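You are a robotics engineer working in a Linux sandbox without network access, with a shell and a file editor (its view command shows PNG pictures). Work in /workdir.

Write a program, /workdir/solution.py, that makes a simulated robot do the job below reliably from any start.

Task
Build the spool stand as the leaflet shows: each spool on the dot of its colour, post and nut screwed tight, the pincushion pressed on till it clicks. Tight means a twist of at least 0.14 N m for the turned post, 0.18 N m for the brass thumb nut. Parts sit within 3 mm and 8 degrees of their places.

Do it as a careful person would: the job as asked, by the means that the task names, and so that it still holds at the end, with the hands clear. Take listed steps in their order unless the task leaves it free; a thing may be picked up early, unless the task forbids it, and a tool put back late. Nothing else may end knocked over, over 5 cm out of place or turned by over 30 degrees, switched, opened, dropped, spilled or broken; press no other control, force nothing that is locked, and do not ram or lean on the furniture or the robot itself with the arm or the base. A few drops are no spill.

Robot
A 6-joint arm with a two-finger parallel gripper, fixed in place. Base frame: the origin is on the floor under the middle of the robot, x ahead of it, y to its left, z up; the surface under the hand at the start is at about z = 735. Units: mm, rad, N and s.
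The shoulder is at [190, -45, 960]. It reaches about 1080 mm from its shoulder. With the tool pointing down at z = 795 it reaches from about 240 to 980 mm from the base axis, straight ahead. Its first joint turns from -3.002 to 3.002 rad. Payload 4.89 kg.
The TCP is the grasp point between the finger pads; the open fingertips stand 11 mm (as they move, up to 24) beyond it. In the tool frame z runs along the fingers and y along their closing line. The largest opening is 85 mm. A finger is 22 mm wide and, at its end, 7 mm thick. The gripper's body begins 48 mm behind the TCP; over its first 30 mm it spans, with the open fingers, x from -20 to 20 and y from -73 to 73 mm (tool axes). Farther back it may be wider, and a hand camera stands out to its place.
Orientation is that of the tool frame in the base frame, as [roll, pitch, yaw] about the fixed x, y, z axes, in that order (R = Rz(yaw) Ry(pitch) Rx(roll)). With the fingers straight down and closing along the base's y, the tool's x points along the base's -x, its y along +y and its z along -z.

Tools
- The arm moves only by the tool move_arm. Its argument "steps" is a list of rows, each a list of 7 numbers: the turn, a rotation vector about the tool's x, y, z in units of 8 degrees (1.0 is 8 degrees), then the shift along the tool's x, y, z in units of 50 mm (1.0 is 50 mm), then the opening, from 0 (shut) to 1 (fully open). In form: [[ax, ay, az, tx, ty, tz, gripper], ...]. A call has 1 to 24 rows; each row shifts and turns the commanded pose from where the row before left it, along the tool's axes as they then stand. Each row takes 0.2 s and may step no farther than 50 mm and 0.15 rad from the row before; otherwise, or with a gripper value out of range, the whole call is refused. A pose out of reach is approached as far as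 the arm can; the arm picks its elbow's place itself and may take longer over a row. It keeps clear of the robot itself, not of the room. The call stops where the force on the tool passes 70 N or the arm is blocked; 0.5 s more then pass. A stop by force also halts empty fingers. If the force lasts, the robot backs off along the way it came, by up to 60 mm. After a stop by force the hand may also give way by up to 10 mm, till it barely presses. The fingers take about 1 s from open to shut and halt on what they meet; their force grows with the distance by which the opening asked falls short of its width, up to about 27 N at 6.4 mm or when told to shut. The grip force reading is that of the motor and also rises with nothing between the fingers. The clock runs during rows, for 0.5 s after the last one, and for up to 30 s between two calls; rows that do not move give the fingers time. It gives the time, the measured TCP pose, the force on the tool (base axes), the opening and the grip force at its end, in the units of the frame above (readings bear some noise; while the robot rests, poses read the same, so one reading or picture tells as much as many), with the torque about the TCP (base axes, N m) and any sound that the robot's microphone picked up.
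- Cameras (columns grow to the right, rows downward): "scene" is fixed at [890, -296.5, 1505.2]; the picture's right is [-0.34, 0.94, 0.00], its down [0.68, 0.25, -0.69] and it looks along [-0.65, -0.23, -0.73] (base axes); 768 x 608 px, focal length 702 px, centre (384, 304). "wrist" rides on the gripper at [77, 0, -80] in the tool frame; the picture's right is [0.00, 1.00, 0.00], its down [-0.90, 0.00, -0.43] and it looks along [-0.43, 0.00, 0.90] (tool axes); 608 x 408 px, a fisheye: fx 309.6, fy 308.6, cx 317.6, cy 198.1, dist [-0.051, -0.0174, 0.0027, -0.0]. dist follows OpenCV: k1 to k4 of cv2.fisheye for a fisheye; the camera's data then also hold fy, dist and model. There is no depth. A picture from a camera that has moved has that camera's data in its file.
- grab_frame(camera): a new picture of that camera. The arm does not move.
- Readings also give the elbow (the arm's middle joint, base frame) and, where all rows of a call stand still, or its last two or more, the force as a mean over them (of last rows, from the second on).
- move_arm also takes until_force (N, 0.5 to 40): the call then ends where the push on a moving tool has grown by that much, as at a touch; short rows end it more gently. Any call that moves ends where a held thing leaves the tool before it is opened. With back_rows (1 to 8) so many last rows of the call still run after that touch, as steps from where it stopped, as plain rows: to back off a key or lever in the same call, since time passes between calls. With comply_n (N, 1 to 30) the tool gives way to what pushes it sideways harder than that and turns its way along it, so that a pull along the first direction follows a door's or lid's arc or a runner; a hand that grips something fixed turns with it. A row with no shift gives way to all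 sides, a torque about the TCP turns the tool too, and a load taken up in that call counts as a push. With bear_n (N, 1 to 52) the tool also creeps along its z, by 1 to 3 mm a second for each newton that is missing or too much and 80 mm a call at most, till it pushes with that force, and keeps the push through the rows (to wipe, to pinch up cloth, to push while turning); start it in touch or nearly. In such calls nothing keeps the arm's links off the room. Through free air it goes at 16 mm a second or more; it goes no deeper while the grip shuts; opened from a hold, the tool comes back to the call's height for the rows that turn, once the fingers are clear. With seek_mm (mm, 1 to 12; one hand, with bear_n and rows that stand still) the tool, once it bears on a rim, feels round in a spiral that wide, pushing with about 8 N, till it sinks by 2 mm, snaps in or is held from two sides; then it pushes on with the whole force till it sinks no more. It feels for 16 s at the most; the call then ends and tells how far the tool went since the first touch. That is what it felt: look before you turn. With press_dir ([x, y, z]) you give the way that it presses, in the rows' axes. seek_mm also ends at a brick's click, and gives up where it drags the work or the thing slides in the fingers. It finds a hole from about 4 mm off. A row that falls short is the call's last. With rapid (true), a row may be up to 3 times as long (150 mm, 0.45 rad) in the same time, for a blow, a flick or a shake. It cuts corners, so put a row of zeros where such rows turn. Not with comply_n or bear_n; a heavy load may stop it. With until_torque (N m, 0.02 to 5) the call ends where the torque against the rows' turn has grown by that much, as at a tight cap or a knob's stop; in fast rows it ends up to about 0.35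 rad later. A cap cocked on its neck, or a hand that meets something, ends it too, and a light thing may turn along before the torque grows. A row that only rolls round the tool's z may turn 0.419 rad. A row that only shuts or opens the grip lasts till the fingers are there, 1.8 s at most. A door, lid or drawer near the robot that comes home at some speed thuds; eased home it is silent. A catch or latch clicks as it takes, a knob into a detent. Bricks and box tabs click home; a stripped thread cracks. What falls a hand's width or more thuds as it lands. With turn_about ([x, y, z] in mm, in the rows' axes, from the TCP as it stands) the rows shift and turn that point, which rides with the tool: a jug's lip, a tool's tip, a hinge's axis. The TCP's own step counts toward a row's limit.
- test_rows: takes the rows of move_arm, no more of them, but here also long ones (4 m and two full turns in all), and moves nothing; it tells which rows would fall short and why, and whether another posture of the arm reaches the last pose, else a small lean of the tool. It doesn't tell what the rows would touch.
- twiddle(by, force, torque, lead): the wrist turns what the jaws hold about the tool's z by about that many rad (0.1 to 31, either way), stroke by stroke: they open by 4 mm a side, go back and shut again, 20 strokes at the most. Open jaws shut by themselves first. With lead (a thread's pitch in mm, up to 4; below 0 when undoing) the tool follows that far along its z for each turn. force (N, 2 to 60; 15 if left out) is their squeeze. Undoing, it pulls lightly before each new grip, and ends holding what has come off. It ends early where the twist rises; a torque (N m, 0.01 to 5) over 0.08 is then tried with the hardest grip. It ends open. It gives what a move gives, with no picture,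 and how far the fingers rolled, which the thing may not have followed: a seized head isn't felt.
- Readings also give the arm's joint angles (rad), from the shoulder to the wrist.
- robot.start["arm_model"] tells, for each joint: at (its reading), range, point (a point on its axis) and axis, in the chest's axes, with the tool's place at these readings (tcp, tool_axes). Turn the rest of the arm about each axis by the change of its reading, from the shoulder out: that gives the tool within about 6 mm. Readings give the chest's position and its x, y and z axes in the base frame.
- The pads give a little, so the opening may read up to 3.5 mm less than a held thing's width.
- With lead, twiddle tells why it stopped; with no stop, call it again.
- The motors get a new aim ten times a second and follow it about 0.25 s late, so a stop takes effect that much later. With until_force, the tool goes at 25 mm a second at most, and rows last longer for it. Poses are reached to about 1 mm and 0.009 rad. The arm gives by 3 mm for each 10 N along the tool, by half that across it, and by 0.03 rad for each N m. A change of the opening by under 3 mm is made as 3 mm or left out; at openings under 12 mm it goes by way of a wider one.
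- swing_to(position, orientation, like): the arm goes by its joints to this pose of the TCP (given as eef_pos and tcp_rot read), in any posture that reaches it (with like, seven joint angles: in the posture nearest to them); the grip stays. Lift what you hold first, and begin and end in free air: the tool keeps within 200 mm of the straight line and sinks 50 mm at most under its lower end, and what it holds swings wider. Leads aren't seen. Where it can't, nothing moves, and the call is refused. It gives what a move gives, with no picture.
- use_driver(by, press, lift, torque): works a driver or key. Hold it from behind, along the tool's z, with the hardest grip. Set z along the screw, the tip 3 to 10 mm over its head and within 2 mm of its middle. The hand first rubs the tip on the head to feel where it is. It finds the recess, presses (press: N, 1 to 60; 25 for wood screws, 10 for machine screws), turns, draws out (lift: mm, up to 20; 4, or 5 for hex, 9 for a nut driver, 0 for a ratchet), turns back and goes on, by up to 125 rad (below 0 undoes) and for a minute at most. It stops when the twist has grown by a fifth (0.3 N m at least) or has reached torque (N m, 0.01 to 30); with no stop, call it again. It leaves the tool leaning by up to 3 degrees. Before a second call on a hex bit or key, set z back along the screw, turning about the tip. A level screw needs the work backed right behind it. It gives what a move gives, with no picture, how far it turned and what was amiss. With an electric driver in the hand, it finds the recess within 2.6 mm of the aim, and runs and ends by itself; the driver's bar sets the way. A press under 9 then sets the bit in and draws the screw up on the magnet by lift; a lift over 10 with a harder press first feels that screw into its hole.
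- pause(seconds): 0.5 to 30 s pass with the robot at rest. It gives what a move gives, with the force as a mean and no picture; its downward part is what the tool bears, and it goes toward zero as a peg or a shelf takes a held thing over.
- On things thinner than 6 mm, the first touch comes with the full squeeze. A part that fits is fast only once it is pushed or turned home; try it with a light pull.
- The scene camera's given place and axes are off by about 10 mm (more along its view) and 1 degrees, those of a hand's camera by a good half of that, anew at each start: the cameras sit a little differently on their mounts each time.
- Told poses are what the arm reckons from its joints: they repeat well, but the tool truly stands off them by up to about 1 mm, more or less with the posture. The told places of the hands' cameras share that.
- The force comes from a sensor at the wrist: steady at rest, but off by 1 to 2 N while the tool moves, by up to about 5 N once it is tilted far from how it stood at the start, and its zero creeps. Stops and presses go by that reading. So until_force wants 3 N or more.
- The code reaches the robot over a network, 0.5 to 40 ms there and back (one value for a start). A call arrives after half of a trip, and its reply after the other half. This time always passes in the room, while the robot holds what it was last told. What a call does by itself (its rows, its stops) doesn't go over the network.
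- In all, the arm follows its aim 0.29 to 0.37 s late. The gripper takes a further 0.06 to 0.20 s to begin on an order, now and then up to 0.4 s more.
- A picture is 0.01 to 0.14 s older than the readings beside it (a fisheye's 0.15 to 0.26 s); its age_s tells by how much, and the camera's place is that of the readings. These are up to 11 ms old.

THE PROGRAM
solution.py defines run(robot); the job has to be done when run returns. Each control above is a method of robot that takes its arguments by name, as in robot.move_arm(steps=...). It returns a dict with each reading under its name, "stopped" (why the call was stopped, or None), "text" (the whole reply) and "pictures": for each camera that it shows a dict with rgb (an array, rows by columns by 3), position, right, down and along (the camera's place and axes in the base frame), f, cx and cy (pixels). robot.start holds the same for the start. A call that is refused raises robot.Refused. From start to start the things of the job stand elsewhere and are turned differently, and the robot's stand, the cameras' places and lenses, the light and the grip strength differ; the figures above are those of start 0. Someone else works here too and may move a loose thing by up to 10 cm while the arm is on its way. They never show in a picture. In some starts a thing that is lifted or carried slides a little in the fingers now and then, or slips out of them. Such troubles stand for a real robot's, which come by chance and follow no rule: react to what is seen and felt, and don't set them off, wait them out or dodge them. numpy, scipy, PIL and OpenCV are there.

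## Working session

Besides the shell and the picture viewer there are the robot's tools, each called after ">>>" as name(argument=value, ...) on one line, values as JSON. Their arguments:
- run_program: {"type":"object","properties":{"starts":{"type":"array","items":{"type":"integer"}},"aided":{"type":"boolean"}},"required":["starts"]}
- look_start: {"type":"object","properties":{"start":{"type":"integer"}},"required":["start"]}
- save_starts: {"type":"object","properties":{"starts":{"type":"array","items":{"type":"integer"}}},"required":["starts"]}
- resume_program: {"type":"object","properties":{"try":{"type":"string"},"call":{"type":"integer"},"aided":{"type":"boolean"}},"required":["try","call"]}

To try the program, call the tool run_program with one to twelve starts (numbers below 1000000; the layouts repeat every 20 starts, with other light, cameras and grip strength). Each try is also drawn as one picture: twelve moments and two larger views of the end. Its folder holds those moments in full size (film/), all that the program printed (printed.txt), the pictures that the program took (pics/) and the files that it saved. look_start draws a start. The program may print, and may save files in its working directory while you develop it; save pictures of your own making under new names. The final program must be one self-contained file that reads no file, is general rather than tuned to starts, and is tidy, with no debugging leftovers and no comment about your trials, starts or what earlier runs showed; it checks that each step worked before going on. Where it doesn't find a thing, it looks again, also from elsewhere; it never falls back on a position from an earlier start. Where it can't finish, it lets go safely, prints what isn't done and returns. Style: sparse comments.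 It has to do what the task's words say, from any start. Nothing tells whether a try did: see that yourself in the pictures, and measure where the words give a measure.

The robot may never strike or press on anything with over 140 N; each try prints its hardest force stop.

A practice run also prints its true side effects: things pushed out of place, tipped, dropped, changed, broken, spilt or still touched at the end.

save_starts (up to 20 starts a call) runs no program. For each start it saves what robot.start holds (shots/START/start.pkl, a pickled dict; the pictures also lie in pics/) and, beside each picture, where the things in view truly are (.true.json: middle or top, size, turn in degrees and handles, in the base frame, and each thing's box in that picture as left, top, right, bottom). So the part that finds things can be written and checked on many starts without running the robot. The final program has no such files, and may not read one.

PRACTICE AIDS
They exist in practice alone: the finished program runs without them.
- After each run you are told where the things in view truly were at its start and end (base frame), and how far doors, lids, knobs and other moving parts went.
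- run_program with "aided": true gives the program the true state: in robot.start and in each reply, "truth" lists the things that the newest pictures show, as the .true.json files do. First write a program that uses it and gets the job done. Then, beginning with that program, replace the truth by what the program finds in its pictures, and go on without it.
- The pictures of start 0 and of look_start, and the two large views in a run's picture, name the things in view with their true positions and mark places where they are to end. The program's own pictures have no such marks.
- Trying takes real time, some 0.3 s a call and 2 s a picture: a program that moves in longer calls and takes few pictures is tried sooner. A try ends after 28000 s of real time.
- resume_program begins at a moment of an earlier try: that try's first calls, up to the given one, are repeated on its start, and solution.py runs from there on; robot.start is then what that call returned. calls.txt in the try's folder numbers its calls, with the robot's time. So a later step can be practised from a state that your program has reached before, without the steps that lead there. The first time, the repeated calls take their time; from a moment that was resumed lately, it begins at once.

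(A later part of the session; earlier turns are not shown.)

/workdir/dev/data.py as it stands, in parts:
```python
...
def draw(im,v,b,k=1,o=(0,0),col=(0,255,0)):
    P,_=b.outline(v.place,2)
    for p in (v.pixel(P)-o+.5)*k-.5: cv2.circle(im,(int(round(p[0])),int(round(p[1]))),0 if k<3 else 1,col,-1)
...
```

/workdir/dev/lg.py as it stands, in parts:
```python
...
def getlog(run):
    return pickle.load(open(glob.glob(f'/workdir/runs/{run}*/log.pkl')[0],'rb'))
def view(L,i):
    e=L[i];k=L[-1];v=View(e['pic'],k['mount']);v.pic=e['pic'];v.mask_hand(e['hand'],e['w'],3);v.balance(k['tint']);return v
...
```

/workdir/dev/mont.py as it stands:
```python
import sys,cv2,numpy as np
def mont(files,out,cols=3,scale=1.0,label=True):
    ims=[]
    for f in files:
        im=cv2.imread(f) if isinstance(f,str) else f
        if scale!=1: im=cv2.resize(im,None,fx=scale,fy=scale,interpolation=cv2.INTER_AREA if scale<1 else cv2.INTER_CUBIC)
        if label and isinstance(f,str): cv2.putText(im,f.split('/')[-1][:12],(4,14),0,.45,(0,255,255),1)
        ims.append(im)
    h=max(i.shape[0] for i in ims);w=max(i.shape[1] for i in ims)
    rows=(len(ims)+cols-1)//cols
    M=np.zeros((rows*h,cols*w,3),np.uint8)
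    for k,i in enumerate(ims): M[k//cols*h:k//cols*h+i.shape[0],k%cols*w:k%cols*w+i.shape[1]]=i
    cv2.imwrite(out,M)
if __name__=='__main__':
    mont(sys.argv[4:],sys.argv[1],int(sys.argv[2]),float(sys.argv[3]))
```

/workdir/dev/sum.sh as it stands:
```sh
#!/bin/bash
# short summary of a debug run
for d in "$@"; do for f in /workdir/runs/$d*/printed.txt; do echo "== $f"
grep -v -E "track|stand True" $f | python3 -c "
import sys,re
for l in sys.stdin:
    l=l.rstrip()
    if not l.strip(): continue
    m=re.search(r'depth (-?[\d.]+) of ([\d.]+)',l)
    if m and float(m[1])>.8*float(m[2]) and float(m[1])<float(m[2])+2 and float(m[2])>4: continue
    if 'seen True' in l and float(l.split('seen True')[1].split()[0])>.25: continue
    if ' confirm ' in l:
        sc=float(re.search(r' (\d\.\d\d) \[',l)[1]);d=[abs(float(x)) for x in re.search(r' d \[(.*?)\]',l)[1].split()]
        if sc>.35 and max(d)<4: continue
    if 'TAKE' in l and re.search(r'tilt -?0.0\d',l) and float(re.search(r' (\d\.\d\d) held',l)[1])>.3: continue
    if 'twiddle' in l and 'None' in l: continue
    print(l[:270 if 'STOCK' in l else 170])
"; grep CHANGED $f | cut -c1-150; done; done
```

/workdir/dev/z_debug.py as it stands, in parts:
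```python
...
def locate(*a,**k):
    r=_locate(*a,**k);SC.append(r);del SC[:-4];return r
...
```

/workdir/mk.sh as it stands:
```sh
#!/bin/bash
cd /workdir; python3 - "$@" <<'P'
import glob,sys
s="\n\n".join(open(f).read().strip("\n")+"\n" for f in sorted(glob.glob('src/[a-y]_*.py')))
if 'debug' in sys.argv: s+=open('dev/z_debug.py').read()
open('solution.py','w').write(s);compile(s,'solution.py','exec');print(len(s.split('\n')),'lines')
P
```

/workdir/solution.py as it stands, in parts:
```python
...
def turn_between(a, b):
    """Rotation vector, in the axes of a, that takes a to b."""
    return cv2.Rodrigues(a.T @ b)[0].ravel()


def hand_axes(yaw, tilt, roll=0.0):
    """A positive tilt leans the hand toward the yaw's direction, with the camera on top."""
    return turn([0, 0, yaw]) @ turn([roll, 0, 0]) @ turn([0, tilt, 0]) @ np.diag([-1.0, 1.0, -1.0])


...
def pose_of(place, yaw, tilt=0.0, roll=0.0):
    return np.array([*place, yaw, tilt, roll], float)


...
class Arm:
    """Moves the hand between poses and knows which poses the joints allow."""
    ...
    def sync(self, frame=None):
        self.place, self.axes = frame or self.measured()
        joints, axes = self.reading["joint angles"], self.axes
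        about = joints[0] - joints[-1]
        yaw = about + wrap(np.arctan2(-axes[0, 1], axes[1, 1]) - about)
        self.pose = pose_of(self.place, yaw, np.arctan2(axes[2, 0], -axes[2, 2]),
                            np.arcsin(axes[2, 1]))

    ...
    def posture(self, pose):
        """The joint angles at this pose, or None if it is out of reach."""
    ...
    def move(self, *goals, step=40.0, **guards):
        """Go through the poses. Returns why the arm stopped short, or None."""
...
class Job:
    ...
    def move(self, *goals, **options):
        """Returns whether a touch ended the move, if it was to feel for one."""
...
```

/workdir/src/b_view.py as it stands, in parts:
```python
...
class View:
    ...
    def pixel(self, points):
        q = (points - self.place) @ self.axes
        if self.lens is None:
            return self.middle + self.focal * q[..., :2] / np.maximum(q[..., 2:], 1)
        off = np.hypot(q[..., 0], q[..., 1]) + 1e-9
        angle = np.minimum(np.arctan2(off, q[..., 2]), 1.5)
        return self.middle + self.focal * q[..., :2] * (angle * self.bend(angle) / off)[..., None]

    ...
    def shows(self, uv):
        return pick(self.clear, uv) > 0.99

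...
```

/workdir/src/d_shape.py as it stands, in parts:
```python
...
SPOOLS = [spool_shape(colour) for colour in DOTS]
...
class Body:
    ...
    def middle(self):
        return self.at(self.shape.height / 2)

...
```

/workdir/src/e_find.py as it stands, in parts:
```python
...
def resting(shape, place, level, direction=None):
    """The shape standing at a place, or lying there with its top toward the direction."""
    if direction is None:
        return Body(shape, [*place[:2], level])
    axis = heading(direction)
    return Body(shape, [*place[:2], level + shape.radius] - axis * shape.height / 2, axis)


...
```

```bash
cd /workdir && dev/sum.sh 028_start9 | cut -c1-260 | awk '!/REACH/ || c++<6' | head -120
```

```text
== /workdir/runs/028_start9/printed.txt
[40s p11] STOCK pos_(195,-727) upp(314,-590) pin(173,-445) nut_(350,-495) red(564,-468) ora(429,-472) yel(503,-747) gre(706,-566) blu(688,-507) pur(744,-668) thi(481,-472) bob(358,-428) bob(608,-401) bob(616,-677) bob(684,-722)
[80s p13] TAKE post w 31.6 0.57 held [18.7 -1.1  7.6] tilt -1.97 pose [ 1.2 -0.4 -0. ]
[92s p13] SET DOWN [ 399.7 -705.2  749.6] [0.7 0.7 0. ]
[103s p15] TAKE post w 29.9 0.46 held [38.9 -1.  57. ] tilt -0.78 pose [0.8 0.8 0. ]
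[124s p19]  seen False 0.47 [-0.7  2.4  0. ]  err[-0.  -0.7 -1.7] tilt0
[130s p21]  seen True 0.25 [ 0.4 -0.5  0. ]  err[-0.4 -0.1 -1.5] tilt0
[202s p22] twiddle 6.318 the twist at the wrist rose to the torque asked for [500.6, -584.8, 846.4]
0.01 0.20 0.19 0.22 0.22 0.24 0.34 [285s p23] TIGHT 0.33
[288s p24]  seen True 0.24 [-0.1  0.5  0. ]  err[-0.4 -0.4 -1.9] tilt0
[486s p56] TAKE purple spool w 28.6 0.49 held [-8.8 -1.  39.9] tilt 0.30 pose [-3.4  0.3 -0. ]
[588s p73] TAKE nut w 27.5 0.45 held [-23.5  -1.2  15.9] tilt 1.57 pose [-3. -0.  0.]
[600s p73] SET DOWN [ 359.1 -525.7  747.9] [-0.7  0.7  0. ]
[614s p75] TAKE nut w 27.2 0.48 held [15.1 -1.2 34.6] tilt -0.79 pose [-3.9  0.8  0. ]
[631s p78]  depth -0.8 of 3.8 F [0.8, -1.5, -0.8] off [-0.3 -0.6  4.6]
[638s p80]  depth 3.7 of 3.8 F [2.8, -0.5, -1.9] off [-1.5  0.4  0.1]
[783s p82] twiddle 3.176 the twist at the wrist rose to the torque asked for [500.7, -584.5, 902.8]
0.01 0.15 0.16 0.19 0.17 0.18 0.18 0.26 0.27 0.24 0.21 0.21 0.19 0.15 0.19 0.24 0.31 0.34 [895s p83] TIGHT 0.33
bobbin: the bobbin was not caught
[987s p100] TAKE bobbin w 20.4 0.65 held [ 2.8 -0.9 28.2] tilt -0.30 pose [-0.3 -0.3 -0. ]
[1029s p107] STOCK pin(173,-445) thi(481,-472) bob_(529,-836)
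bobbin: the bobbin is not where it was
[1060s p111] STOCK pin(173,-445) thi(481,-472) bob?_(392,-960)
Stopping: the bobbin is out of reach
[1069s p111] REACH time_s: 1070.2 | eef_pos: [485.3, -743.6, 1053.8] | tcp_rot: [-3.136, -0.006, -2.84] | force: [0.7, -0.2, -0.6] | torque: [0.01, 0.12, -0.02] | gripper
[1080s p111] REACH time_s: 1080.4 | eef_pos: [484.9, -742.9, 1054.5] | tcp_rot: [-3.14, 0.004, -2.842] | force: [1.2, -0.7, 0.1] | torque: [0.07, 0.18, -0.04] | gripper_w
the arm did not reach
Not done: bobbin, thimble, pincushion
cpu 69
```

```bash
cd /workdir && dev/sum.sh 028_start13 028_start3 028_start7 | cut -c1-200
```

```text
== /workdir/runs/028_start13/printed.txt
[42s p11] STOCK pos_(148,-707) upp(182,-560) pin(217,-418) nut?_(31,-461) red(595,-544) ora(419,-695) yel(443,-427) gre(541,-485) blu(651,-541) pur(645,-685) thi(297,-656) bob(523,-620) bob(521,-714) 
[80s p13] TAKE post w 29.6 0.39 held [-55.7  -0.6  15.8] tilt 1.57 pose [ 0.7 -0.  -0. ]
[89s p13] SET DOWN [ 160.6 -676.2  749.5] [-0.3 -1.  -0. ]
[104s p15] TAKE post w 30.0 0.43 held [38.4 -0.8 56.6] tilt -0.78 pose [-1.8  0.8  0. ]
[124s p19]  seen False 0.44 [-0.3  2.3  0. ]  err[ 0.2 -1.2 -1.2] tilt0
[130s p21]  seen True 0.24 [ 0.1 -0.3  0. ]  err[ 0.6 -0.9 -1.3] tilt0
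[205s p22] twiddle 6.318 the twist at the wrist rose to the torque asked for [400.1, -535.1, 846.9]
0.01 0.12 0.17 0.18 0.20 0.21 0.22 0.24 0.23 0.43 [301s p23] TIGHT 0.42
[569s p67] REACH time_s: 571.9 | eef_pos: [54.8, -460.5, 926.6] | tcp_rot: [-2.831, -0.002, 2.773] | force: [2.0, -0.4, 0.6] | torque: [0.08, 0.28, -0.09] | gripper_width
[572s p67] REACH time_s: 572.7 | eef_pos: [55.1, -460.6, 926.7] | tcp_rot: [-2.832, -0.003, 2.772] | force: [1.9, -0.5, 0.4] | torque: [0.1, 0.26, -0.1] | gripper_width: 
nut: the arm did not reach
[574s p67] REACH time_s: 578.0 | eef_pos: [41.1, -457.3, 927.8] | tcp_rot: [3.053, -0.002, 0.852] | force: [0.5, -0.1, 0.1] | torque: [0.01, 0.08, 0.0] | gripper_width: 3
[578s p67] REACH time_s: 578.8 | eef_pos: [41.3, -457.4, 928.9] | tcp_rot: [3.053, -0.002, 0.853] | force: [0.4, 0.0, -0.1] | torque: [-0.01, 0.06, 0.0] | gripper_width: 
nut: the arm did not reach
[580s p67] REACH time_s: 580.7 | eef_pos: [52.6, -457.5, 929.1] | tcp_rot: [3.033, 0.002, 0.782] | force: [0.7, -0.4, 0.3] | torque: [0.09, 0.11, 0.01] | gripper_width: 3
[587s p67] REACH time_s: 590.2 | eef_pos: [63.9, -456.0, 921.8] | tcp_rot: [2.845, 0.004, -0.312] | force: [2.1, -0.2, 0.5] | torque: [0.06, 0.31, -0.09] | gripper_width:
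nut: the arm did not reach
[590s p67] REACH time_s: 591.5 | eef_pos: [70.6, -456.0, 921.7] | tcp_rot: [2.845, -0.007, -0.259] | force: [1.5, -0.7, 0.3] | torque: [0.1, 0.21, -0.07] | gripper_width:
[592s p67] REACH time_s: 592.3 | eef_pos: [70.7, -455.8, 922.7] | tcp_rot: [2.845, -0.007, -0.259] | force: [1.6, -0.6, 0.5] | torque: [0.08, 0.24, -0.08] | gripper_width
nut: the arm did not reach
[594s p67] REACH time_s: 594.3 | eef_pos: [81.6, -455.5, 923.9] | tcp_rot: [2.854, -0.028, -0.171] | force: [1.5, -0.7, 0.7] | torque: [0.13, 0.23, -0.06] | gripper_width
nut: the hand met something on its way to the nut
nut: the hand met something on its way to the nut
nut: the hand met something on its way to the nut
nut: the hand met something on its way to the nut
[650s p73] TAKE nut w 28.1 0.47 held [15.2 -0.8 35.1] tilt -0.79 pose [-0.3  0.8 -0. ]
[664s p76]  depth 0.4 of 3.8 F [3.1, -1.1, 0.1] off [ 0.4 -0.   3.4]
[672s p78]  depth 4.1 of 3.8 F [3.0, -2.1, 1.9] off [-0.5 -0.2 -0.3]
[812s p80] twiddle 3.543 the twist at the wrist rose to the torque asked for [399.8, -534.5, 903.0]
0.03 0.17 0.21 0.20 0.21 0.19 0.20 0.21 0.38 [890s p81] TIGHT 0.36
[1101s p118]     ['heard: snap'] [-2.5, 1.0, 17.9]
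[1102s p118] PRESS True [-2.5, 1.0, 17.9]
The spool stand is built.
cpu 56
[372s p35]   track free 0.52 [-0.2  0.   1.4] 0deg slid 0.51 1.2 CHANGED  err[ 1.8 -1.  -1.6] tilt1
== /workdir/runs/028_start3/printed.txt
[42s p11] STOCK pos_(228,-655) upp(122,-519) pin(90,-321) nut_(11,-314) red(453,-613) ora(246,-318) yel(490,-482) gre(432,-395) blu(429,-457) pur(415,-556) thi(128,-404) bob(336,-339) bob(284,-359) bo
[82s p13] TAKE post w 30.3 0.57 held [19.6  0.3 17.7] tilt -1.56 pose [-0.5  0.  -0.3]
[92s p13] SET DOWN [ 199.  -384.3  749.6] [ 0.7 -0.7 -0. ]
[103s p15] TAKE post w 30.0 0.40 held [38.6  0.8 55.9] tilt -0.79 pose [-0.8  0.8 -0. ]
[198s p20] twiddle 6.318 the twist at the wrist rose to the torque asked for [300.4, -484.6, 845.9]
-0.01 0.14 0.15 0.17 0.20 0.21 0.22 0.23 0.23 0.25 0.38 [297s p21] TIGHT 0.38
red spool: the red spool was not caught
[329s p26] STOCK upp(122,-519) pin(90,-321) nut_(11,-314) ora(246,-318) yel(490,-482) gre(432,-395) blu(429,-457) pur(415,-556) thi(128,-404) bob(336,-339) bob(284,-359) bob(420,-343) bob(389,-299) re
[609s p71] REACH time_s: 611.8 | eef_pos: [21.1, -321.8, 829.3] | tcp_rot: [3.14, -0.391, 2.18] | force: [0.6, 0.3, 0.5] | torque: [-0.06, 0.07, 0.04] | gripper_width: 43
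[612s p71] REACH time_s: 612.6 | eef_pos: [21.2, -321.7, 837.4] | tcp_rot: [-3.14, -0.393, 2.178] | force: [-0.9, 0.5, -0.3] | torque: [-0.05, -0.11, -0.03] | gripper_wid
nut: the arm did not reach
[614s p71] REACH time_s: 614.5 | eef_pos: [29.0, -324.7, 837.7] | tcp_rot: [3.138, -0.372, 2.089] | force: [0.1, -0.3, 0.3] | torque: [0.02, 0.03, 0.02] | gripper_width: 
[624s p71] REACH time_s: 627.7 | eef_pos: [19.9, -321.2, 834.0] | tcp_rot: [3.138, 0.402, -0.941] | force: [0.3, -0.4, 1.0] | torque: [-0.02, -0.01, 0.0] | gripper_width:
nut: the arm did not reach
[629s p71] REACH time_s: 630.2 | eef_pos: [26.4, -322.9, 833.7] | tcp_rot: [3.138, 0.37, -0.857] | force: [-0.1, -0.2, -0.5] | torque: [0.05, -0.01, -0.01] | gripper_widt
[653s p73] TAKE nut w 28.1 0.50 held [16.   0.6 35. ] tilt -0.79 pose [-1.   0.8 -0. ]
[668s p76]  depth 3.9 of 3.8 F [-2.8, 0.7, 1.9] off [-0.9 -0.  -0.1]
[810s p78] twiddle 3.56 the twist at the wrist rose to the torque asked for [300.1, -484.5, 905.1]
0.00 0.12 0.14 0.14 0.14 0.16 0.16 0.15 0.16 0.17 0.20 0.25 0.30 0.32 [909s p79] TIGHT 0.32
[1049s p105]  seen True 0.23 [-0.6  0.2  0. ]  err[-0.7  0.6 -1.8] tilt0
[1094s p113] TAKE pincushion w 47.7 0.59 held [ 1.   0.9 27.5] tilt -0.30 pose [-3.4 -0.3 -0. ]
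[1108s p116]  depth -0.5 of 9.0 F [-0.6, 0.1, 1.2] off [-0.  -0.   9.5]
[1108s p116]    stop: stopped in row 2: it sank and bears again, or is held from two sides; the commanded pose is now the measured one [299.7, -482.1, 930.9]
[1119s p117]     ['heard: snap'] [-3.1, 6.0, 20.4]
[1120s p117] PRESS True [-3.1, 6.0, 20.4]
[1124s p118]  seen False 0.63 [ 0.6 -2.4  0. ]  err[ 0.1  0.3 -1.2] tilt0
The spool stand is built.
cpu 56
== /workdir/runs/028_start7/printed.txt
[44s p11] STOCK pos_(160,-367) upp(155,-540) pin(166,-672) nut_(265,-348) red(585,-410) ora(528,-435) gre(578,-586) blu(625,-340) pur(346,-323) thi(531,-377) bob(453,-378) bob(442,-319) bob(513,-626) 
[87s p13] TAKE post w 29.6 0.38 held [-55.    0.2  16.4] tilt 1.57 pose [-1.6  0.   0. ]
[97s p13] SET DOWN [ 279.  -604.6  750.1] [0.3 1.  0. ]
[112s p15] TAKE post w 30.0 0.46 held [37.5  0.7 56.1] tilt -0.78 pose [1.3 0.8 0. ]
[211s p20] twiddle 6.318 the twist at the wrist rose to the torque asked for [399.7, -484.8, 845.8]
0.02 0.14 0.17 0.18 0.21 0.23 0.22 0.19 0.11 0.18 0.24 0.22 0.25 0.29 0.44 [326s p21] TIGHT 0.41
[418s p37] STOCK upp(155,-540) pin(166,-672) nut_(265,-348) gre(578,-586) blu(625,-340) pur(346,-323) thi(531,-377) bob(453,-378) bob(442,-319) bob(513,-626) bob(548,-496)
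[450s p43] STOCK upp(155,-540) pin(166,-672) nut_(265,-348) gre(578,-586) blu(625,-340) pur(346,-323) thi(531,-377) bob(453,-378) bob(442,-319) bob(513,-626) bob(548,-496)
[477s p47] STOCK upp(155,-540) pin(166,-672) nut_(265,-348) gre(578,-586) blu(625,-340) pur(346,-323) thi(531,-377) bob(453,-378) bob(442,-319) bob(513,-626) bob(548,-496)
[477s p47] STOCK upp(155,-540) pin(166,-672) nut_(265,-348) gre(578,-586) blu(625,-340) pur(346,-323) thi(531,-377) bob(453,-378) bob(442,-319) bob(513,-626) bob(548,-496)
[492s p48] REACH time_s: 492.7 | eef_pos: [149.4, -387.0, 1033.4] | tcp_rot: [3.14, -0.251, -0.153] | force: [-0.1, 0.4, 0.2] | torque: [-0.03, -0.02, -0.01] | gripper_wi
[519s p53] STOCK upp(155,-540) pin(166,-672) nut_(265,-348) gre(578,-586) blu(625,-340) pur(346,-323) thi(531,-377) bob(453,-378) bob(442,-319) bob(513,-626) bob(548,-496) yel(634,-754)
[534s p55] TAKE yellow spool w 30.0 0.48 held [-8.4  0.9 39.2] tilt 0.30 pose [-3.4  0.3 -0. ]
[738s p88] TAKE nut w 28.0 0.53 held [15.1  1.  34.2] tilt -0.78 pose [ 0.3  0.8 -0. ]
[755s p91]  depth 4.9 of 3.8 F [0.4, 0.3, 0.3] off [ 0.5 -0.2 -1.1]
[895s p93] twiddle 3.56 the twist at the wrist rose to the torque asked for [399.9, -484.8, 903.9]
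0.01 0.19 0.18 0.20 0.18 0.20 0.21 0.25 0.38 [974s p94] TIGHT 0.37
[1069s p113]  depth -1.9 of 17.2 F [-0.5, -0.7, 0.8] off [ 0.2 -0.2 19.1]
[1124s p122]  seen True 0.24 [-0.5  0.5  0. ]  err[-1.3  0.5 -1.3] tilt0
[1183s p133]  depth 1.9 of 9.0 F [0.4, -1.9, 1.2] off [0.5 0.  7.1]
[1183s p133]    stop: stopped in row 2: it sank and bears again, or is held from two sides; the commanded pose is now the measured one [400.3, -484.0, 929.4]
[1192s p134]     ['heard: snap'] [-1.8, 3.6, 19.9]
[1194s p134] PRESS True [-1.8, 3.6, 19.9]
The spool stand is built.
cpu 69
[632s p70]   track free 0.62 [ 3.1  0.  -1.6] 0deg slid 0.59 1.0 CHANGED  err[-2.1  1.  -1.5] tilt0
[657s p75]   track free 0.61 [-2.1 -0.   2.4] 4deg slid 0.57 1.1 CHANGED  err[-1.6  0.1 -0.9] tilt0
[746s p89]   track free 0.53 [-1.9 -0.   3.6] 0deg slid 0.50 1.6 CHANGED  err[-0.7 -0.1 -1.8] tilt0
[749s p90]   track free 0.46 [ 0.3  0.  -2.1] 1deg slid 0.48 -1.8 CHANGED  err[-0.7  1.1 -0.9] tilt0
[755s p91]   track free 0.48 [-1.2  0.   2.5] 1deg slid 0.44 1.7 CHANGED  err[-0.3 -0.5 -2.4] tilt0
[1058s p111]   track free 0.17 [ 9.9 -0.  -9.9] 19deg slid 0.16 8.5 CHANGED  err[-1.5 -0.1 -8.5] tilt0
[1069s p113]   track free 0.49 [  1.   -0.  -10.1] 2deg slid 0.48 -9.0 CHANGED  err[-1.7 -0.1  0.4] tilt0
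```

```bash
cd /workdir && sed -n '/895s p83/,$p' runs/028_start9/printed.txt | grep -v -E "track|stand True" | cut -c1-220 | head -60; cat dev/data.py | head -40
```

```text
0.01 0.15 0.16 0.19 0.17 0.18 0.18 0.26 0.27 0.24 0.21 0.21 0.19 0.15 0.19 0.24 0.31 0.34 [895s p83] TIGHT 0.33
[897s p84]  seen True 0.45 [-0.2  0.3  0. ]  err[-0.7 -0.1 -1.1] tilt0
[904s p86]  confirm bobbin 0.65 [ 358.  -427.1  740.3] d [-0.4  0.6  0. ]  err[-0.  -0.1 -0.7] tilt0
bobbin: the bobbin was not caught
[915s p87]  confirm bobbin 0.68 [ 608.5 -400.5  740.3] d [0.2 0.9 0. ]  err[-0.5  0.5 -0.7] tilt0
[921s p88] TAKE bobbin w 20.1 0.53 held [ 0.3 -1.  25.9] tilt -0.00 pose [-1.6 -0.  -0. ]
[938s p91]  depth 16.6 of 17.2 F [0.0, -0.5, 2.7] off [-0.6  0.   0.6]
[941s p92]  seen True 0.72 [-0.5  0.2  0. ]  err[ 0.1 -0.4 -1.2] tilt0
[946s p93]  confirm bobbin 0.63 [ 617.2 -677.5  740.3] d [ 0.7 -0.2  0. ]  err[ 0.2  0.5 -0.7] tilt0
[952s p94] TAKE bobbin w 20.4 0.48 held [-0.4 -1.  26.6] tilt 0.00 pose [-1.6  0.  -0. ]
[971s p97]  depth 15.9 of 17.2 F [0.1, -1.0, -0.4] off [-0.5  0.3  1.3]
[974s p98]  seen True 0.73 [-0.2 -0.1  0. ]  err[-0.2 -0.7 -1.5] tilt0
[980s p99]  confirm bobbin 0.60 [ 684.  -722.8  740.3] d [ 0.5 -0.5  0. ]  err[ 0.   0.2 -0.7] tilt0
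[987s p100] TAKE bobbin w 20.4 0.65 held [ 2.8 -0.9 28.2] tilt -0.30 pose [-0.3 -0.3 -0. ]
[1005s p103]  depth 15.9 of 17.2 F [-1.0, 0.2, -0.6] off [-0.8  0.3  1.3]
[1008s p104]  seen True 0.47 [ 1.1 -0.6  0. ]  err[-0.4  1.1 -2. ] tilt0
[1029s p107] STOCK pin(173,-445) thi(481,-472) bob_(529,-836)
bobbin: the bobbin is not where it was
[1060s p111] STOCK pin(173,-445) thi(481,-472) bob?_(392,-960)
Stopping: the bobbin is out of reach
[1069s p111] REACH time_s: 1070.2 | eef_pos: [485.3, -743.6, 1053.8] | tcp_rot: [-3.136, -0.006, -2.84] | force: [0.7, -0.2, -0.6] | torque: [0.01, 0.12, -0.02] | gripper_width: 0.0 | grasp_force: 23.5 | joint angles: [-
[1080s p111] REACH time_s: 1080.4 | eef_pos: [484.9, -742.9, 1054.5] | tcp_rot: [-3.14, 0.004, -2.842] | force: [1.2, -0.7, 0.1] | torque: [0.07, 0.18, -0.04] | gripper_width: 0.0 | grasp_force: 23.1 | joint angles: [-1.
the arm did not reach
Not done: bobbin, thimble, pincushion
cpu 69
                                                                                                                                                                                                                            
import pickle,glob,json,time,os,sys
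sys.path.insert(0,'/workdir/dev')
for f in sorted(glob.glob('/workdir/src/[a-y]_*.py')): exec(compile(open(f).read(),f,'exec'))
from mont import mont
np.set_printoptions(precision=2,suppress=True,linewidth=200)
def rpy2R(r): return turn([0,0,r[2]])@turn([0,r[1],0])@turn([r[0],0,0])
def raw(s):
    f=[g for g in glob.glob(f'/workdir/runs/01[789]_start{s}/log.pkl')][0]
    return pickle.load(open(f,'rb'))
def load(s,mount=None):
    log,T=raw(s);V=[]
    if mount is None: mount=np.load(f'/workdir/dev/cal{s}.npy')[4:]
    for tag,pic,r,pose in log:
        v=View(pic,mount);v.tag=tag;v.r=r;v.pose=pose;v.pic=pic
        v.w={'survey':0,'cal':85}.get(tag,44);v.mask_hand((pose[:3],hand_axes(*pose[3:])),v.w,3);V.append(v)
    if os.path.exists(f'/workdir/dev/cal{s}.npy'):
        tt=table_tint([v for v in V if v.tag=='cal'],np.load(f'/workdir/dev/cal{s}.npy')[:4])
        for v in V: v.balance(tt)
    return V,T
def bgr(v): return np.clip(v.raw[:,:,::-1],0,255).astype(np.uint8).copy()
def shape_of(n):
    for k,sh in (('turned post',POST),('thumb nut',NUT),('upper tier',TIER),('bobbin',BOBBIN),('thimble',THIMBLE),('pincushion',CUSHION)):
        if k in n: return sh
    if 'wooden spool' in n: return SPOOLS[list(DOTS).index(n.split()[0])]
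def draw(im,v,b,k=1,o=(0,0),col=(0,255,0)):
    P,_=b.outline(v.place,2)
    for p in (v.pixel(P)-o+.5)*k-.5: cv2.circle(im,(int(round(p[0])),int(round(p[1]))),0 if k<3 else 1,col,-1)
def crop(v,b,size=60,k=4,outline=True):
    c=v.pixel(b.middle).astype(int);o=c-size//2
    im=cv2.resize(cv2.getRectSubPix(v.pic['rgb'][:,:,::-1].copy(),(size,size),(float(o[0]+size/2-.5),float(o[1]+size/2-.5))),None,fx=k,fy=k,interpolation=cv2.INTER_CUBIC)
    if outline: draw(im,v,b,k,o)
    return im
def bodies(s):
    return [Body(shape_of(n),b,a) for n,b,a in pickle.load(open(f'/workdir/dev/b{s}.pkl','rb'))]
```

```bash
cd /workdir && cat > dev/t1.py <<'E'
from lg import *
L=getlog('028_start7')
ims=[]
for i in range(6):
    v=view(L,i);im=v.pic['rgb'][:,:,::-1].copy()
    b=resting(SPOOLS[2],(636,-754),734.5)
    draw(im,v,b)
    print(i,v.place,v.pixel(b.middle),v.shows(v.pixel(b.middle[None])),locate(b,[v],5)[0])
    ims.append(im)
mont(ims,'/workdir/dev/a.png',3)
E
cd dev && python3 t1.py
```

```text
0 [ 116.89 -366.62 1132.46] [550.67 335.58] [ True] 0.12336379144851876
1 [ 118.18 -587.94 1131.17] [580.02 244.5 ] [ True] 0.08678232763871087
2 [ 376.98 -587.94 1132.87] [485.79 257.34] [ True] 0.20724606863735517
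3 [ 576.09 -550.33 1132.47] [358.31 288.68] [False] 0.14333106734991874
4 [ 618.99 -367.43 1132.27] [325.09 379.24] [False] 0.006818979476124395
5 [ 378.79 -367.73 1133.47] [455.85 364.64] [False] 0.006818979476124395
```

View /workdir/dev/a.png

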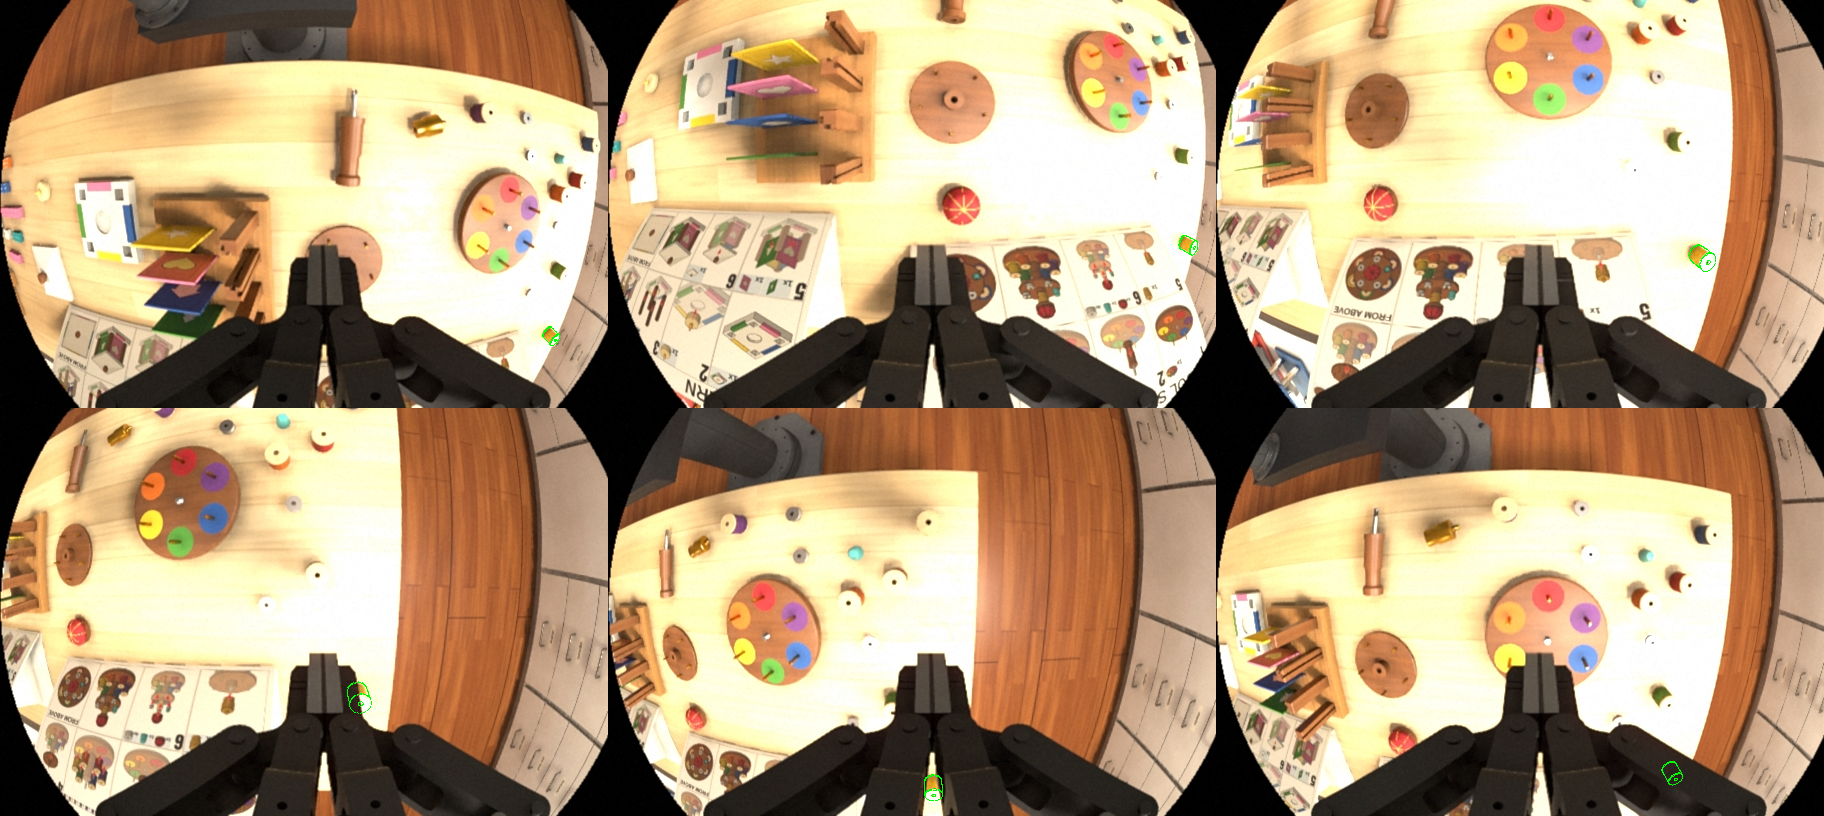

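```bash
cd /workdir && sed -n '/p67/,/p73/p' runs/028_start13/printed.txt | grep -v -E "track|stand True" | sed -E 's/force: .*joint angles: (\[[^]]*\]).*row [0-9]+ \((.*)/J \1 \2/' | cut -c1-330; cat > dev/t1.py <<'E'
from lg import *
L=getlog('028_start13')
ims=[]
for i in (0,67,68,69,71,72):
    v=view(L,i);im=v.pic['rgb'][:,:,::-1].copy()
    print(i,v.hand[0])
    ims.append(im)
mont(ims,'/workdir/dev/a.png',3)
E
cd dev && python3 t1.py
```

```text
[569s p67] REACH time_s: 571.9 | eef_pos: [54.8, -460.5, 926.6] | tcp_rot: [-2.831, -0.002, 2.773] | J [-1.862, -0.051, 0.0, 2.339, 2.597, 1.597, -1.499] row 13: the arm would meet the robot's body; short by 24.0 mm and 0.07 rad) | joints a [-1.862, -0.051, 0.0, 2.339, 2.597, 1.597, -1.499] [  32.3 -456.7  921.5   -0.3    0.    
[572s p67] REACH time_s: 572.7 | eef_pos: [55.1, -460.6, 926.7] | tcp_rot: [-2.832, -0.003, 2.772] | J [-1.861, -0.051, 0.0, 2.339, 2.595, 1.599, -1.496] row 1: the arm would meet the robot's body; short by 7.0 mm and 0.0 rad) | joints allow a [-1.861, -0.051, 0.0, 2.339, 2.595, 1.599, -1.496] [  54.8 -460.5  934.    -0.4    0. 
nut: the arm did not reach
[574s p67] REACH time_s: 578.0 | eef_pos: [41.1, -457.3, 927.8] | tcp_rot: [3.053, -0.002, 0.852] | J [-1.957, -0.003, 0.0, 2.166, 2.19, 1.485, 0.333] row 17: the arm would meet the robot's body; short by 1.0 mm and 0.087 rad) | joints allow  [-1.957, -0.003, 0.0, 2.166, 2.19, 1.485, 0.333] [  32.3 -456.7  925.5   -3.4    0.    
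[578s p67] REACH time_s: 578.8 | eef_pos: [41.3, -457.4, 928.9] | tcp_rot: [3.053, -0.002, 0.853] | J [-1.957, -0.005, 0.0, 2.164, 2.189, 1.485, 0.333] row 1: the arm would meet the robot's body; short by 6.0 mm and 0.0 rad) | joints allow a  [-1.957, -0.005, 0.0, 2.164, 2.189, 1.485, 0.333] [  41.1 -457.3  935.1   -2.3    0.   
nut: the arm did not reach
[580s p67] REACH time_s: 580.7 | eef_pos: [52.6, -457.5, 929.1] | tcp_rot: [3.033, 0.002, 0.782] | J [-1.939, -0.014, 0.0, 2.18, 2.213, 1.473, 0.424] row 1: the arm would meet the robot's body; short by 12.0 mm and 0.052 rad) | joints allow a  [-1.939, -0.014, 0.0, 2.18, 2.213, 1.473, 0.424] [  32.3 -456.7  922.2   -3.4    0.   
[587s p67] REACH time_s: 590.2 | eef_pos: [63.9, -456.0, 921.8] | tcp_rot: [2.845, 0.004, -0.312] | J [-1.854, -0.054, 0.0, 2.351, 2.595, 1.583, 1.597] row 13: the arm would meet the robot's body; short by 28.0 mm and 0.017 rad) | joints al [-1.854, -0.054, 0.0, 2.351, 2.595, 1.583, 1.597] [  32.3 -456.7  921.5   -3.4    0.     
nut: the arm did not reach
[590s p67] REACH time_s: 591.5 | eef_pos: [70.6, -456.0, 921.7] | tcp_rot: [2.845, -0.007, -0.259] | J [-1.854, -0.058, 0.0, 2.356, 2.594, 1.557, 1.548] row 1: the arm would meet the robot's body; short by 9.0 mm and 0.07 rad) | joints allow  [-1.854, -0.058, 0.0, 2.356, 2.594, 1.557, 1.548] [  42.3 -465.1  929.7   -0.3    0.8  
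[592s p67] REACH time_s: 592.3 | eef_pos: [70.7, -455.8, 922.7] | tcp_rot: [2.845, -0.007, -0.259] | J [-1.854, -0.061, 0.0, 2.354, 2.59, 1.555, 1.548] row 1: the arm would meet the robot's body; short by 7.0 mm and 0.0 rad) | joints allow a [-1.854, -0.061, 0.0, 2.354, 2.59, 1.555, 1.548] [  70.6 -456.   930.2   -3.4    0.     
nut: the arm did not reach
[594s p67] REACH time_s: 594.3 | eef_pos: [81.6, -455.5, 923.9] | tcp_rot: [2.854, -0.028, -0.171] | J [-1.854, -0.068, 0.0, 2.353, 2.567, 1.513, 1.471] row 1: the arm would meet the robot's body; short by 12.0 mm and 0.052 rad) | joints all [-1.854, -0.068, 0.0, 2.353, 2.567, 1.513, 1.471] [  42.3 -465.1  929.9   -0.3    0.8   
[610s p68]  confirm nut 0.53 [  30.7 -460.9  747.8] d [0.1 0.5 0. ]  err[ 0.7 -0.9 -1.2] tilt90
nut: the hand met something on its way to the nut
[618s p69]  confirm nut 0.54 [  30.3 -460.9  747.8] d [-0.4  0.   0. ]  err[ 0.3 -0.9 -1.2] tilt90
nut: the hand met something on its way to the nut
[626s p70]  confirm nut 0.52 [  30.4 -460.9  747.8] d [ 0.1 -0.   0. ]  err[ 0.4 -0.9 -1.2] tilt90
nut: the hand met something on its way to the nut
[634s p71]  confirm nut 0.53 [  30.6 -460.9  747.8] d [0.2 0.  0. ]  err[ 0.6 -0.9 -1.2] tilt90
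nut: the hand met something on its way to the nut
[643s p72]  confirm nut 0.52 [  30.5 -460.6  747.8] d [-0.1  0.3  0. ]  err[ 0.5 -0.6 -1.2] tilt90
[650s p73] TAKE nut w 28.1 0.47 held [15.2 -0.8 35.1] tilt -0.79 pose [-0.3  0.8 -0. ]
0 [ 149.93 -461.46 1035.04]
67 [  43.07 -465.19  815.31]
68 [  42.35 -464.06  815.9 ]
69 [  42.3  -465.02  816.22]
71 [  42.07 -464.53  815.62]
72 [  42.62 -464.97  761.9 ]
```

View /workdir/dev/a.png

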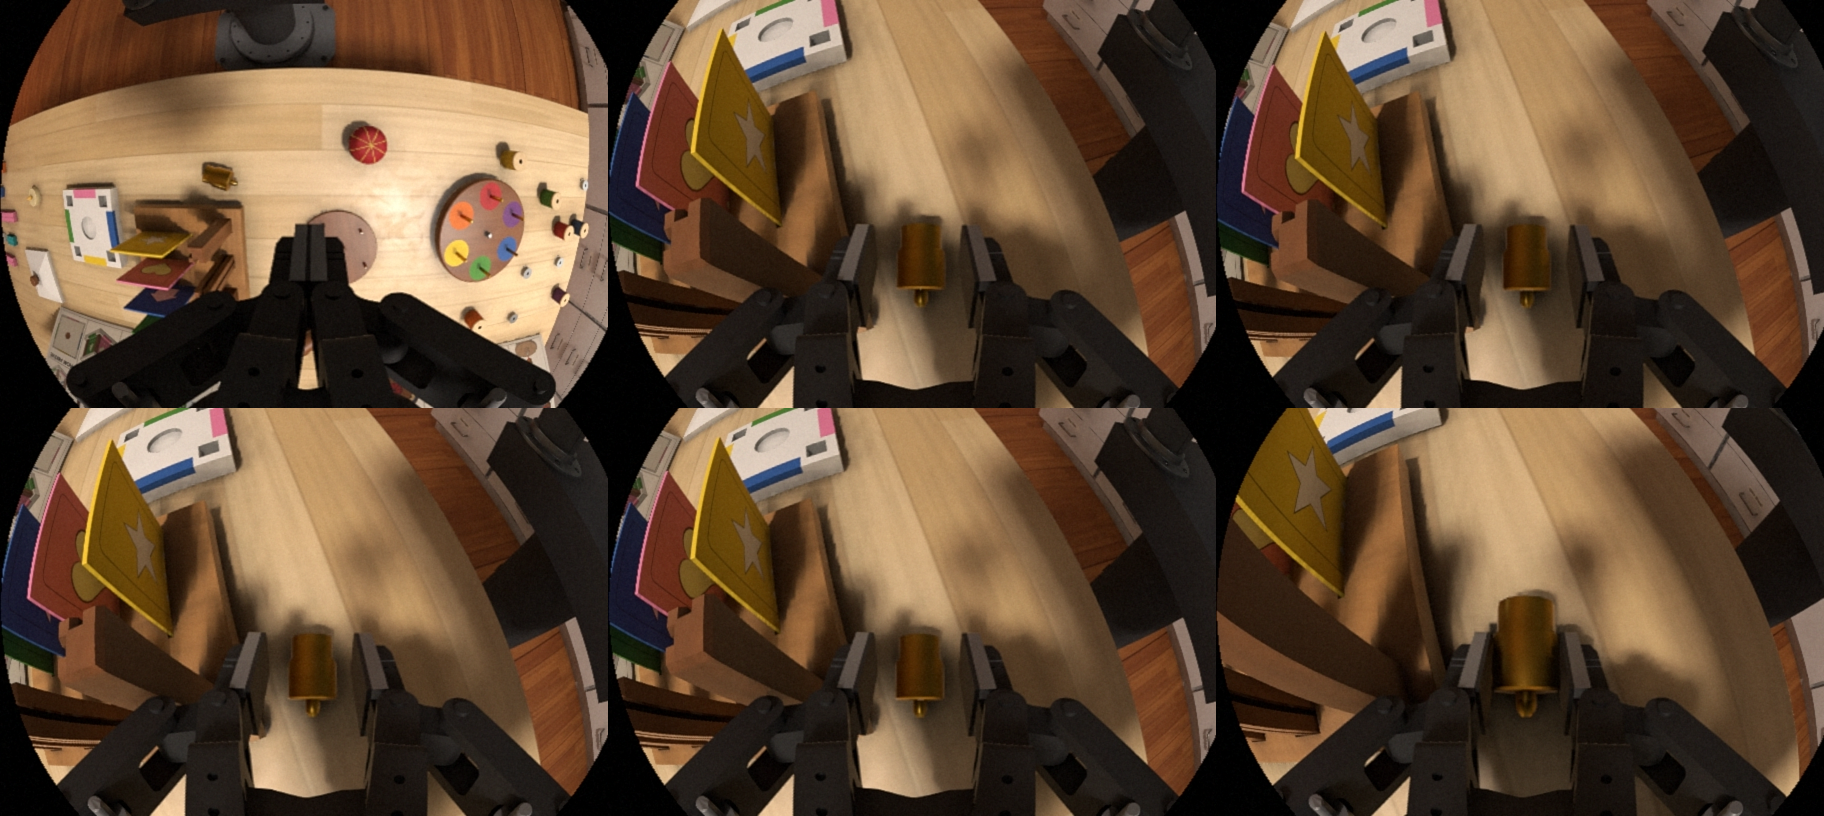

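```bash
cd /workdir && grep -n "" runs/028_start13/calls.txt | sed -n '1,3p'; awk '/61[0-9]\.|62[0-9]\./' runs/028_start13/calls.txt | cut -c1-260 | head -20
```

```text
1:1 1.4 s move_arm
2:2 5.2 s move_arm
3:3 6.3 s pause
374 610.9 s move_arm
375 612.5 s move_arm
376 613.7 s move_arm
377 614.8 s move_arm
378 615.6 s move_arm
379 616.9 s move_arm
380 617.9 s pause
381 617.9 s grab_frame
382 619.0 s move_arm
383 620.3 s move_arm
384 621.6 s move_arm
385 622.7 s move_arm
386 623.5 s move_arm
387 624.8 s move_arm
388 625.8 s pause
389 625.8 s grab_frame
390 626.9 s move_arm
391 628.6 s move_arm
392 629.8 s move_arm
```

```bash
cd /workdir && grep -h REACH runs/028_start3/printed.txt runs/028_start7/printed.txt | sed -E 's/force: .*joint angles: (\[[^]]*\]).*row [0-9]+ \((.*)/J \1 \2/' | cut -c1-250
./mk.sh >/dev/null; cat >> solution.py <<'E'

def run(robot):
    import pickle
    arm=Arm(robot);arm.move(pose_of([400,-450,1000],-1.57));arm.sync()
    out=[]
    p0,a0=arm.place.copy(),arm.axes.copy()
    rng=np.random.default_rng(0)
    first=True
    while len(out)<700:
        pose=pose_of([rng.uniform(-120,330),rng.uniform(-760,-230),rng.uniform(760,1080)],rng.uniform(-3.6,0.6),rng.choice([0,0,.3,-.3,.8]),rng.choice([0,0,0,.33,-.33]))
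        j=arm.posture(pose)
        if j is None or j[0]>-1.3: continue
        row=[*turn_between(a0,hand_axes(*pose[3:]))/np.radians(8),*((pose[:3]-p0)@a0/50),1.0]
        try: r=robot.test_rows(steps=[[float(v) for v in row]])
        except robot.Refused as e: print('ref',e);continue
        if len(out)<4: print({k:v for k,v in r.items() if k!='pictures'})
        out.append((pose,j,r['text']))
    pickle.dump(out,open('map.pkl','wb'))
E
```

```text
[609s p71] REACH time_s: 611.8 | eef_pos: [21.1, -321.8, 829.3] | tcp_rot: [3.14, -0.391, 2.18] | J [-1.88, 0.079, 0.0, 2.389, 2.222, 1.876, -0.88] row 11: the arm would meet the robot's body; short by 7.0 mm and 0.017 rad) | joints allow a [-1.88, 0
[612s p71] REACH time_s: 612.6 | eef_pos: [21.2, -321.7, 837.4] | tcp_rot: [-3.14, -0.393, 2.178] | J [-1.878, 0.056, 0.0, 2.381, 2.192, 1.88, -0.878] row 1: the arm would meet the robot's body; short by 5.0 mm and 0.0 rad) | joints allo [-1.878, 0.0
[614s p71] REACH time_s: 614.5 | eef_pos: [29.0, -324.7, 837.7] | tcp_rot: [3.138, -0.372, 2.089] | J [-1.881, 0.058, 0.0, 2.367, 2.164, 1.84, -0.792] row 1: the arm would meet the robot's body; short by 8.0 mm and 0.035 rad) | joints allow  [-1.881,
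[624s p71] REACH time_s: 627.7 | eef_pos: [19.9, -321.2, 834.0] | tcp_rot: [3.138, 0.402, -0.941] | J [-1.874, 0.066, 0.0, 2.388, 2.211, 1.892, 2.246] row 14: the arm would meet the robot's body; short by 7.0 mm and 0.0 rad) | joints allow [-1.874, 0
[629s p71] REACH time_s: 630.2 | eef_pos: [26.4, -322.9, 833.7] | tcp_rot: [3.138, 0.37, -0.857] | J [-1.859, 0.049, 0.0, 2.412, 2.26, 1.883, 2.169] row 1: the arm would meet the robot's body; short by 6.0 mm and 0.035 rad) | joints allo [-1.859, 0.0
[492s p48] REACH time_s: 492.7 | eef_pos: [149.4, -387.0, 1033.4] | tcp_rot: [3.14, -0.251, -0.153] | J [-1.854, -0.302, 0.0, 2.117, 1.784, 1.321, 1.438] row 1: the arm would meet the robot's body; short by 18.0 mm and 0.0 rad) | joints  [-1.854, -0.
```

>>> run_program(starts=[13], aided=true)

```text
start 13: the program ran to its end; ended at 22 s after 701 calls; force stops 0; side effects: none; picture: runs/029_start13/film.png
truly, at the start (base frame, mm): red wooden spool middle [594.0, -543.0, 755.0], turned 70.0 degrees; orange wooden spool middle [418.0, -693.0, 755.0], turned 47.0 degrees; yellow wooden spool middle [442.0, -426.0, 755.0], turned 10.0 degrees; green wooden spool middle [540.0, -484.0, 755.0], turned -39.0 degrees; blue wooden spool middle [651.0, -540.0, 755.0], turned 12.0 degrees; purple wooden spool middle [644.0, -684.0, 755.0], turned -147.0 degrees; upper tier middle [182.0, -559.0, 747.0], turned -81.0 degrees; wound steel bobbin middle [666.0, -459.0, 741.0], turned -150.0 degrees; wound steel bobbin middle [521.0, -713.0, 741.0], turned -176.0 degrees; wound steel bobbin middle [618.0, -610.0, 741.0], turned 138.0 degrees; wound steel bobbin middle [523.0, -619.0, 741.0], turned -125.0 degrees; china thimble middle [296.0, -655.0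, 747.0], turned 134.0 degrees; turned post middle [147.0, -706.0, 750.0], turned -47.0 degrees; brass thumb nut middle [30.0, -460.0, 749.0], turned 163.0 degrees; pincushion top middle [217.0, -417.0, 754.0], turned 107.0 degrees; stand foot middle [400.0, -535.0, 763.0], turned 180.0 degrees
truly, at the end (base frame, mm): red wooden spool middle [594.0, -543.0, 755.0], turned 70.0 degrees; orange wooden spool middle [418.0, -693.0, 755.0], turned 47.0 degrees; yellow wooden spool middle [442.0, -426.0, 755.0], turned 10.0 degrees; green wooden spool middle [540.0, -484.0, 755.0], turned -39.0 degrees; blue wooden spool middle [651.0, -540.0, 755.0], turned 12.0 degrees; purple wooden spool middle [644.0, -684.0, 755.0], turned -147.0 degrees; upper tier middle [182.0, -559.0, 747.0], turned -81.0 degrees; wound steel bobbin middle [666.0, -459.0, 741.0], turned -150.0 degrees; wound steel bobbin middle [521.0, -713.0, 741.0], turned -176.0 degrees; wound steel bobbin middle [618.0, -610.0, 741.0], turned 138.0 degrees; wound steel bobbin middle [523.0, -619.0, 741.0], turned -125.0 degrees; china thimble middle [296.0, -655.0, 747.0], turned 134.0 degrees; turned post middle [147.0, -706.0, 750.0], turned -47.0 degrees; brass thumb nut middle [30.0, -460.0, 749.0], turned 163.0 degrees; pincushion top middle [217.0, -417.0, 754.0], turned 107.0 degrees; stand foot middle [400.0, -535.0, 763.0], turned 180.0 degrees
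d; no clear posture reaches the last pose from here; it does with the tool turned by [0.017, 0.262, 0.052] rad about the base axes)", 'truth': [{'name': 'red wooden spool', 'centre': [594.0, -543.0, 755.0], 'size': [30.0, 29.0, 40.0], 'yaw': 70.0, 'tilt': 0, 'foot_top_z': [735.0, 775.0]}, {'name': 'orange wooden spool', 'centre': [418.0, -693.0, 755.0], 'size': [30.0, 29.0, 40.0], 'yaw': 47.0, 'tilt': 0, 'foot_top_z': [735.0, 775.0]}, {'name': 'yellow wooden spool', 'centre': [442.0, -426.0, 755.0], 'size': [30.0, 29.0, 40.0], 'yaw': 10.0, 'tilt': 0, 'foot_top_z': [735.0, 775.0]}, {'name': 'green wooden spool', 'centre': [540.0, -484.0, 755.0], 'size': [30.0, 29.0, 40.0], 'yaw': -39.0, 'tilt': 0, 'foot_top_z': [735.0, 775.0]}, {'name': 'blue wooden spool', 'centre': [651.0, -540.0, 755.0], 'size': [30.0, 29.0, 40.0], 'yaw': 12.0, 'tilt': 0, 'foot_top_z': [735.0, 775.0]}, {'name': 'purple wooden spool', 'centre': [644.0, -684.0, 755.0], 'size': [30.0, 29.0, 40.0], 'yaw': -147.0, 'tilt': 0, 'foot_top_z': [735.0, 775.0]}, {'name': 'upper tier', 'centre': [182.0, -559.0, 747.0], 'size': [110.0, 110.0, 25.0], 'yaw': -81.0, 'tilt': 0, 'foot_top_z': [735.0, 760.0]}, {'name': 'wound steel bobbin', 'centre': [666.0, -459.0, 741.0], 'size': [21.0, 20.0, 12.0], 'yaw': -150.0, 'tilt': 0, 'foot_top_z': [735.0, 747.0]}, {'name': 'wound steel bobbin', 'centre': [521.0, -713.0, 741.0], 'size': [21.0, 20.0, 12.0], 'yaw': -176.0, 'tilt': 0, 'foot_top_z': [735.0, 747.0]}, {'name': 'wound steel bobbin', 'centre': [618.0, -610.0, 741.0], 'size': [21.0, 20.0, 12.0], 'yaw': 138.0, 'tilt': 0, 'foot_top_z': [735.0, 747.0]}, {'name': 'wound steel bobbin', 'centre': [523.0, -619.0, 741.0], 'size': [21.0, 20.0, 12.0], 'yaw': -125.0, 'tilt': 0, 'foot_top_z': [735.0, 747.0]}, {'name': 'china thimble',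 'centre': [296.0, -655.0, 747.0], 'size': [18.0, 18.0, 24.0], 'yaw': 134.0, 'tilt': 0, 'foot_top_z': [735.0, 758.0]}, {'name': 'turned post', 'centre': [147.0, -706.0, 750.0], 'size': [32.0, 30.0, 121.0], 'yaw': -47.0, 'tilt': 90, 'foot_top_z': [735.0, 765.0]}, {'name': 'brass thumb nut', 'centre': [30.0, -460.0, 749.0], 'size': [28.0, 28.0, 46.0], 'yaw': 163.0, 'tilt': 90, 'foot_top_z': [735.0, 763.0]}, {'name': 'pincushion top', 'centre': [217.0, -417.0, 754.0], 'size': [48.0, 48.0, 39.0], 'yaw': 107.0, 'tilt': 0, 'foot_top_z': [735.0, 774.0]}, {'name': 'stand foot', 'centre': [400.0, -535.0, 763.0], 'size': [156.0, 156.0, 56.0], 'yaw': 180.0, 'tilt': 0, 'foot_top_z': [735.0, 791.0]}]}
```

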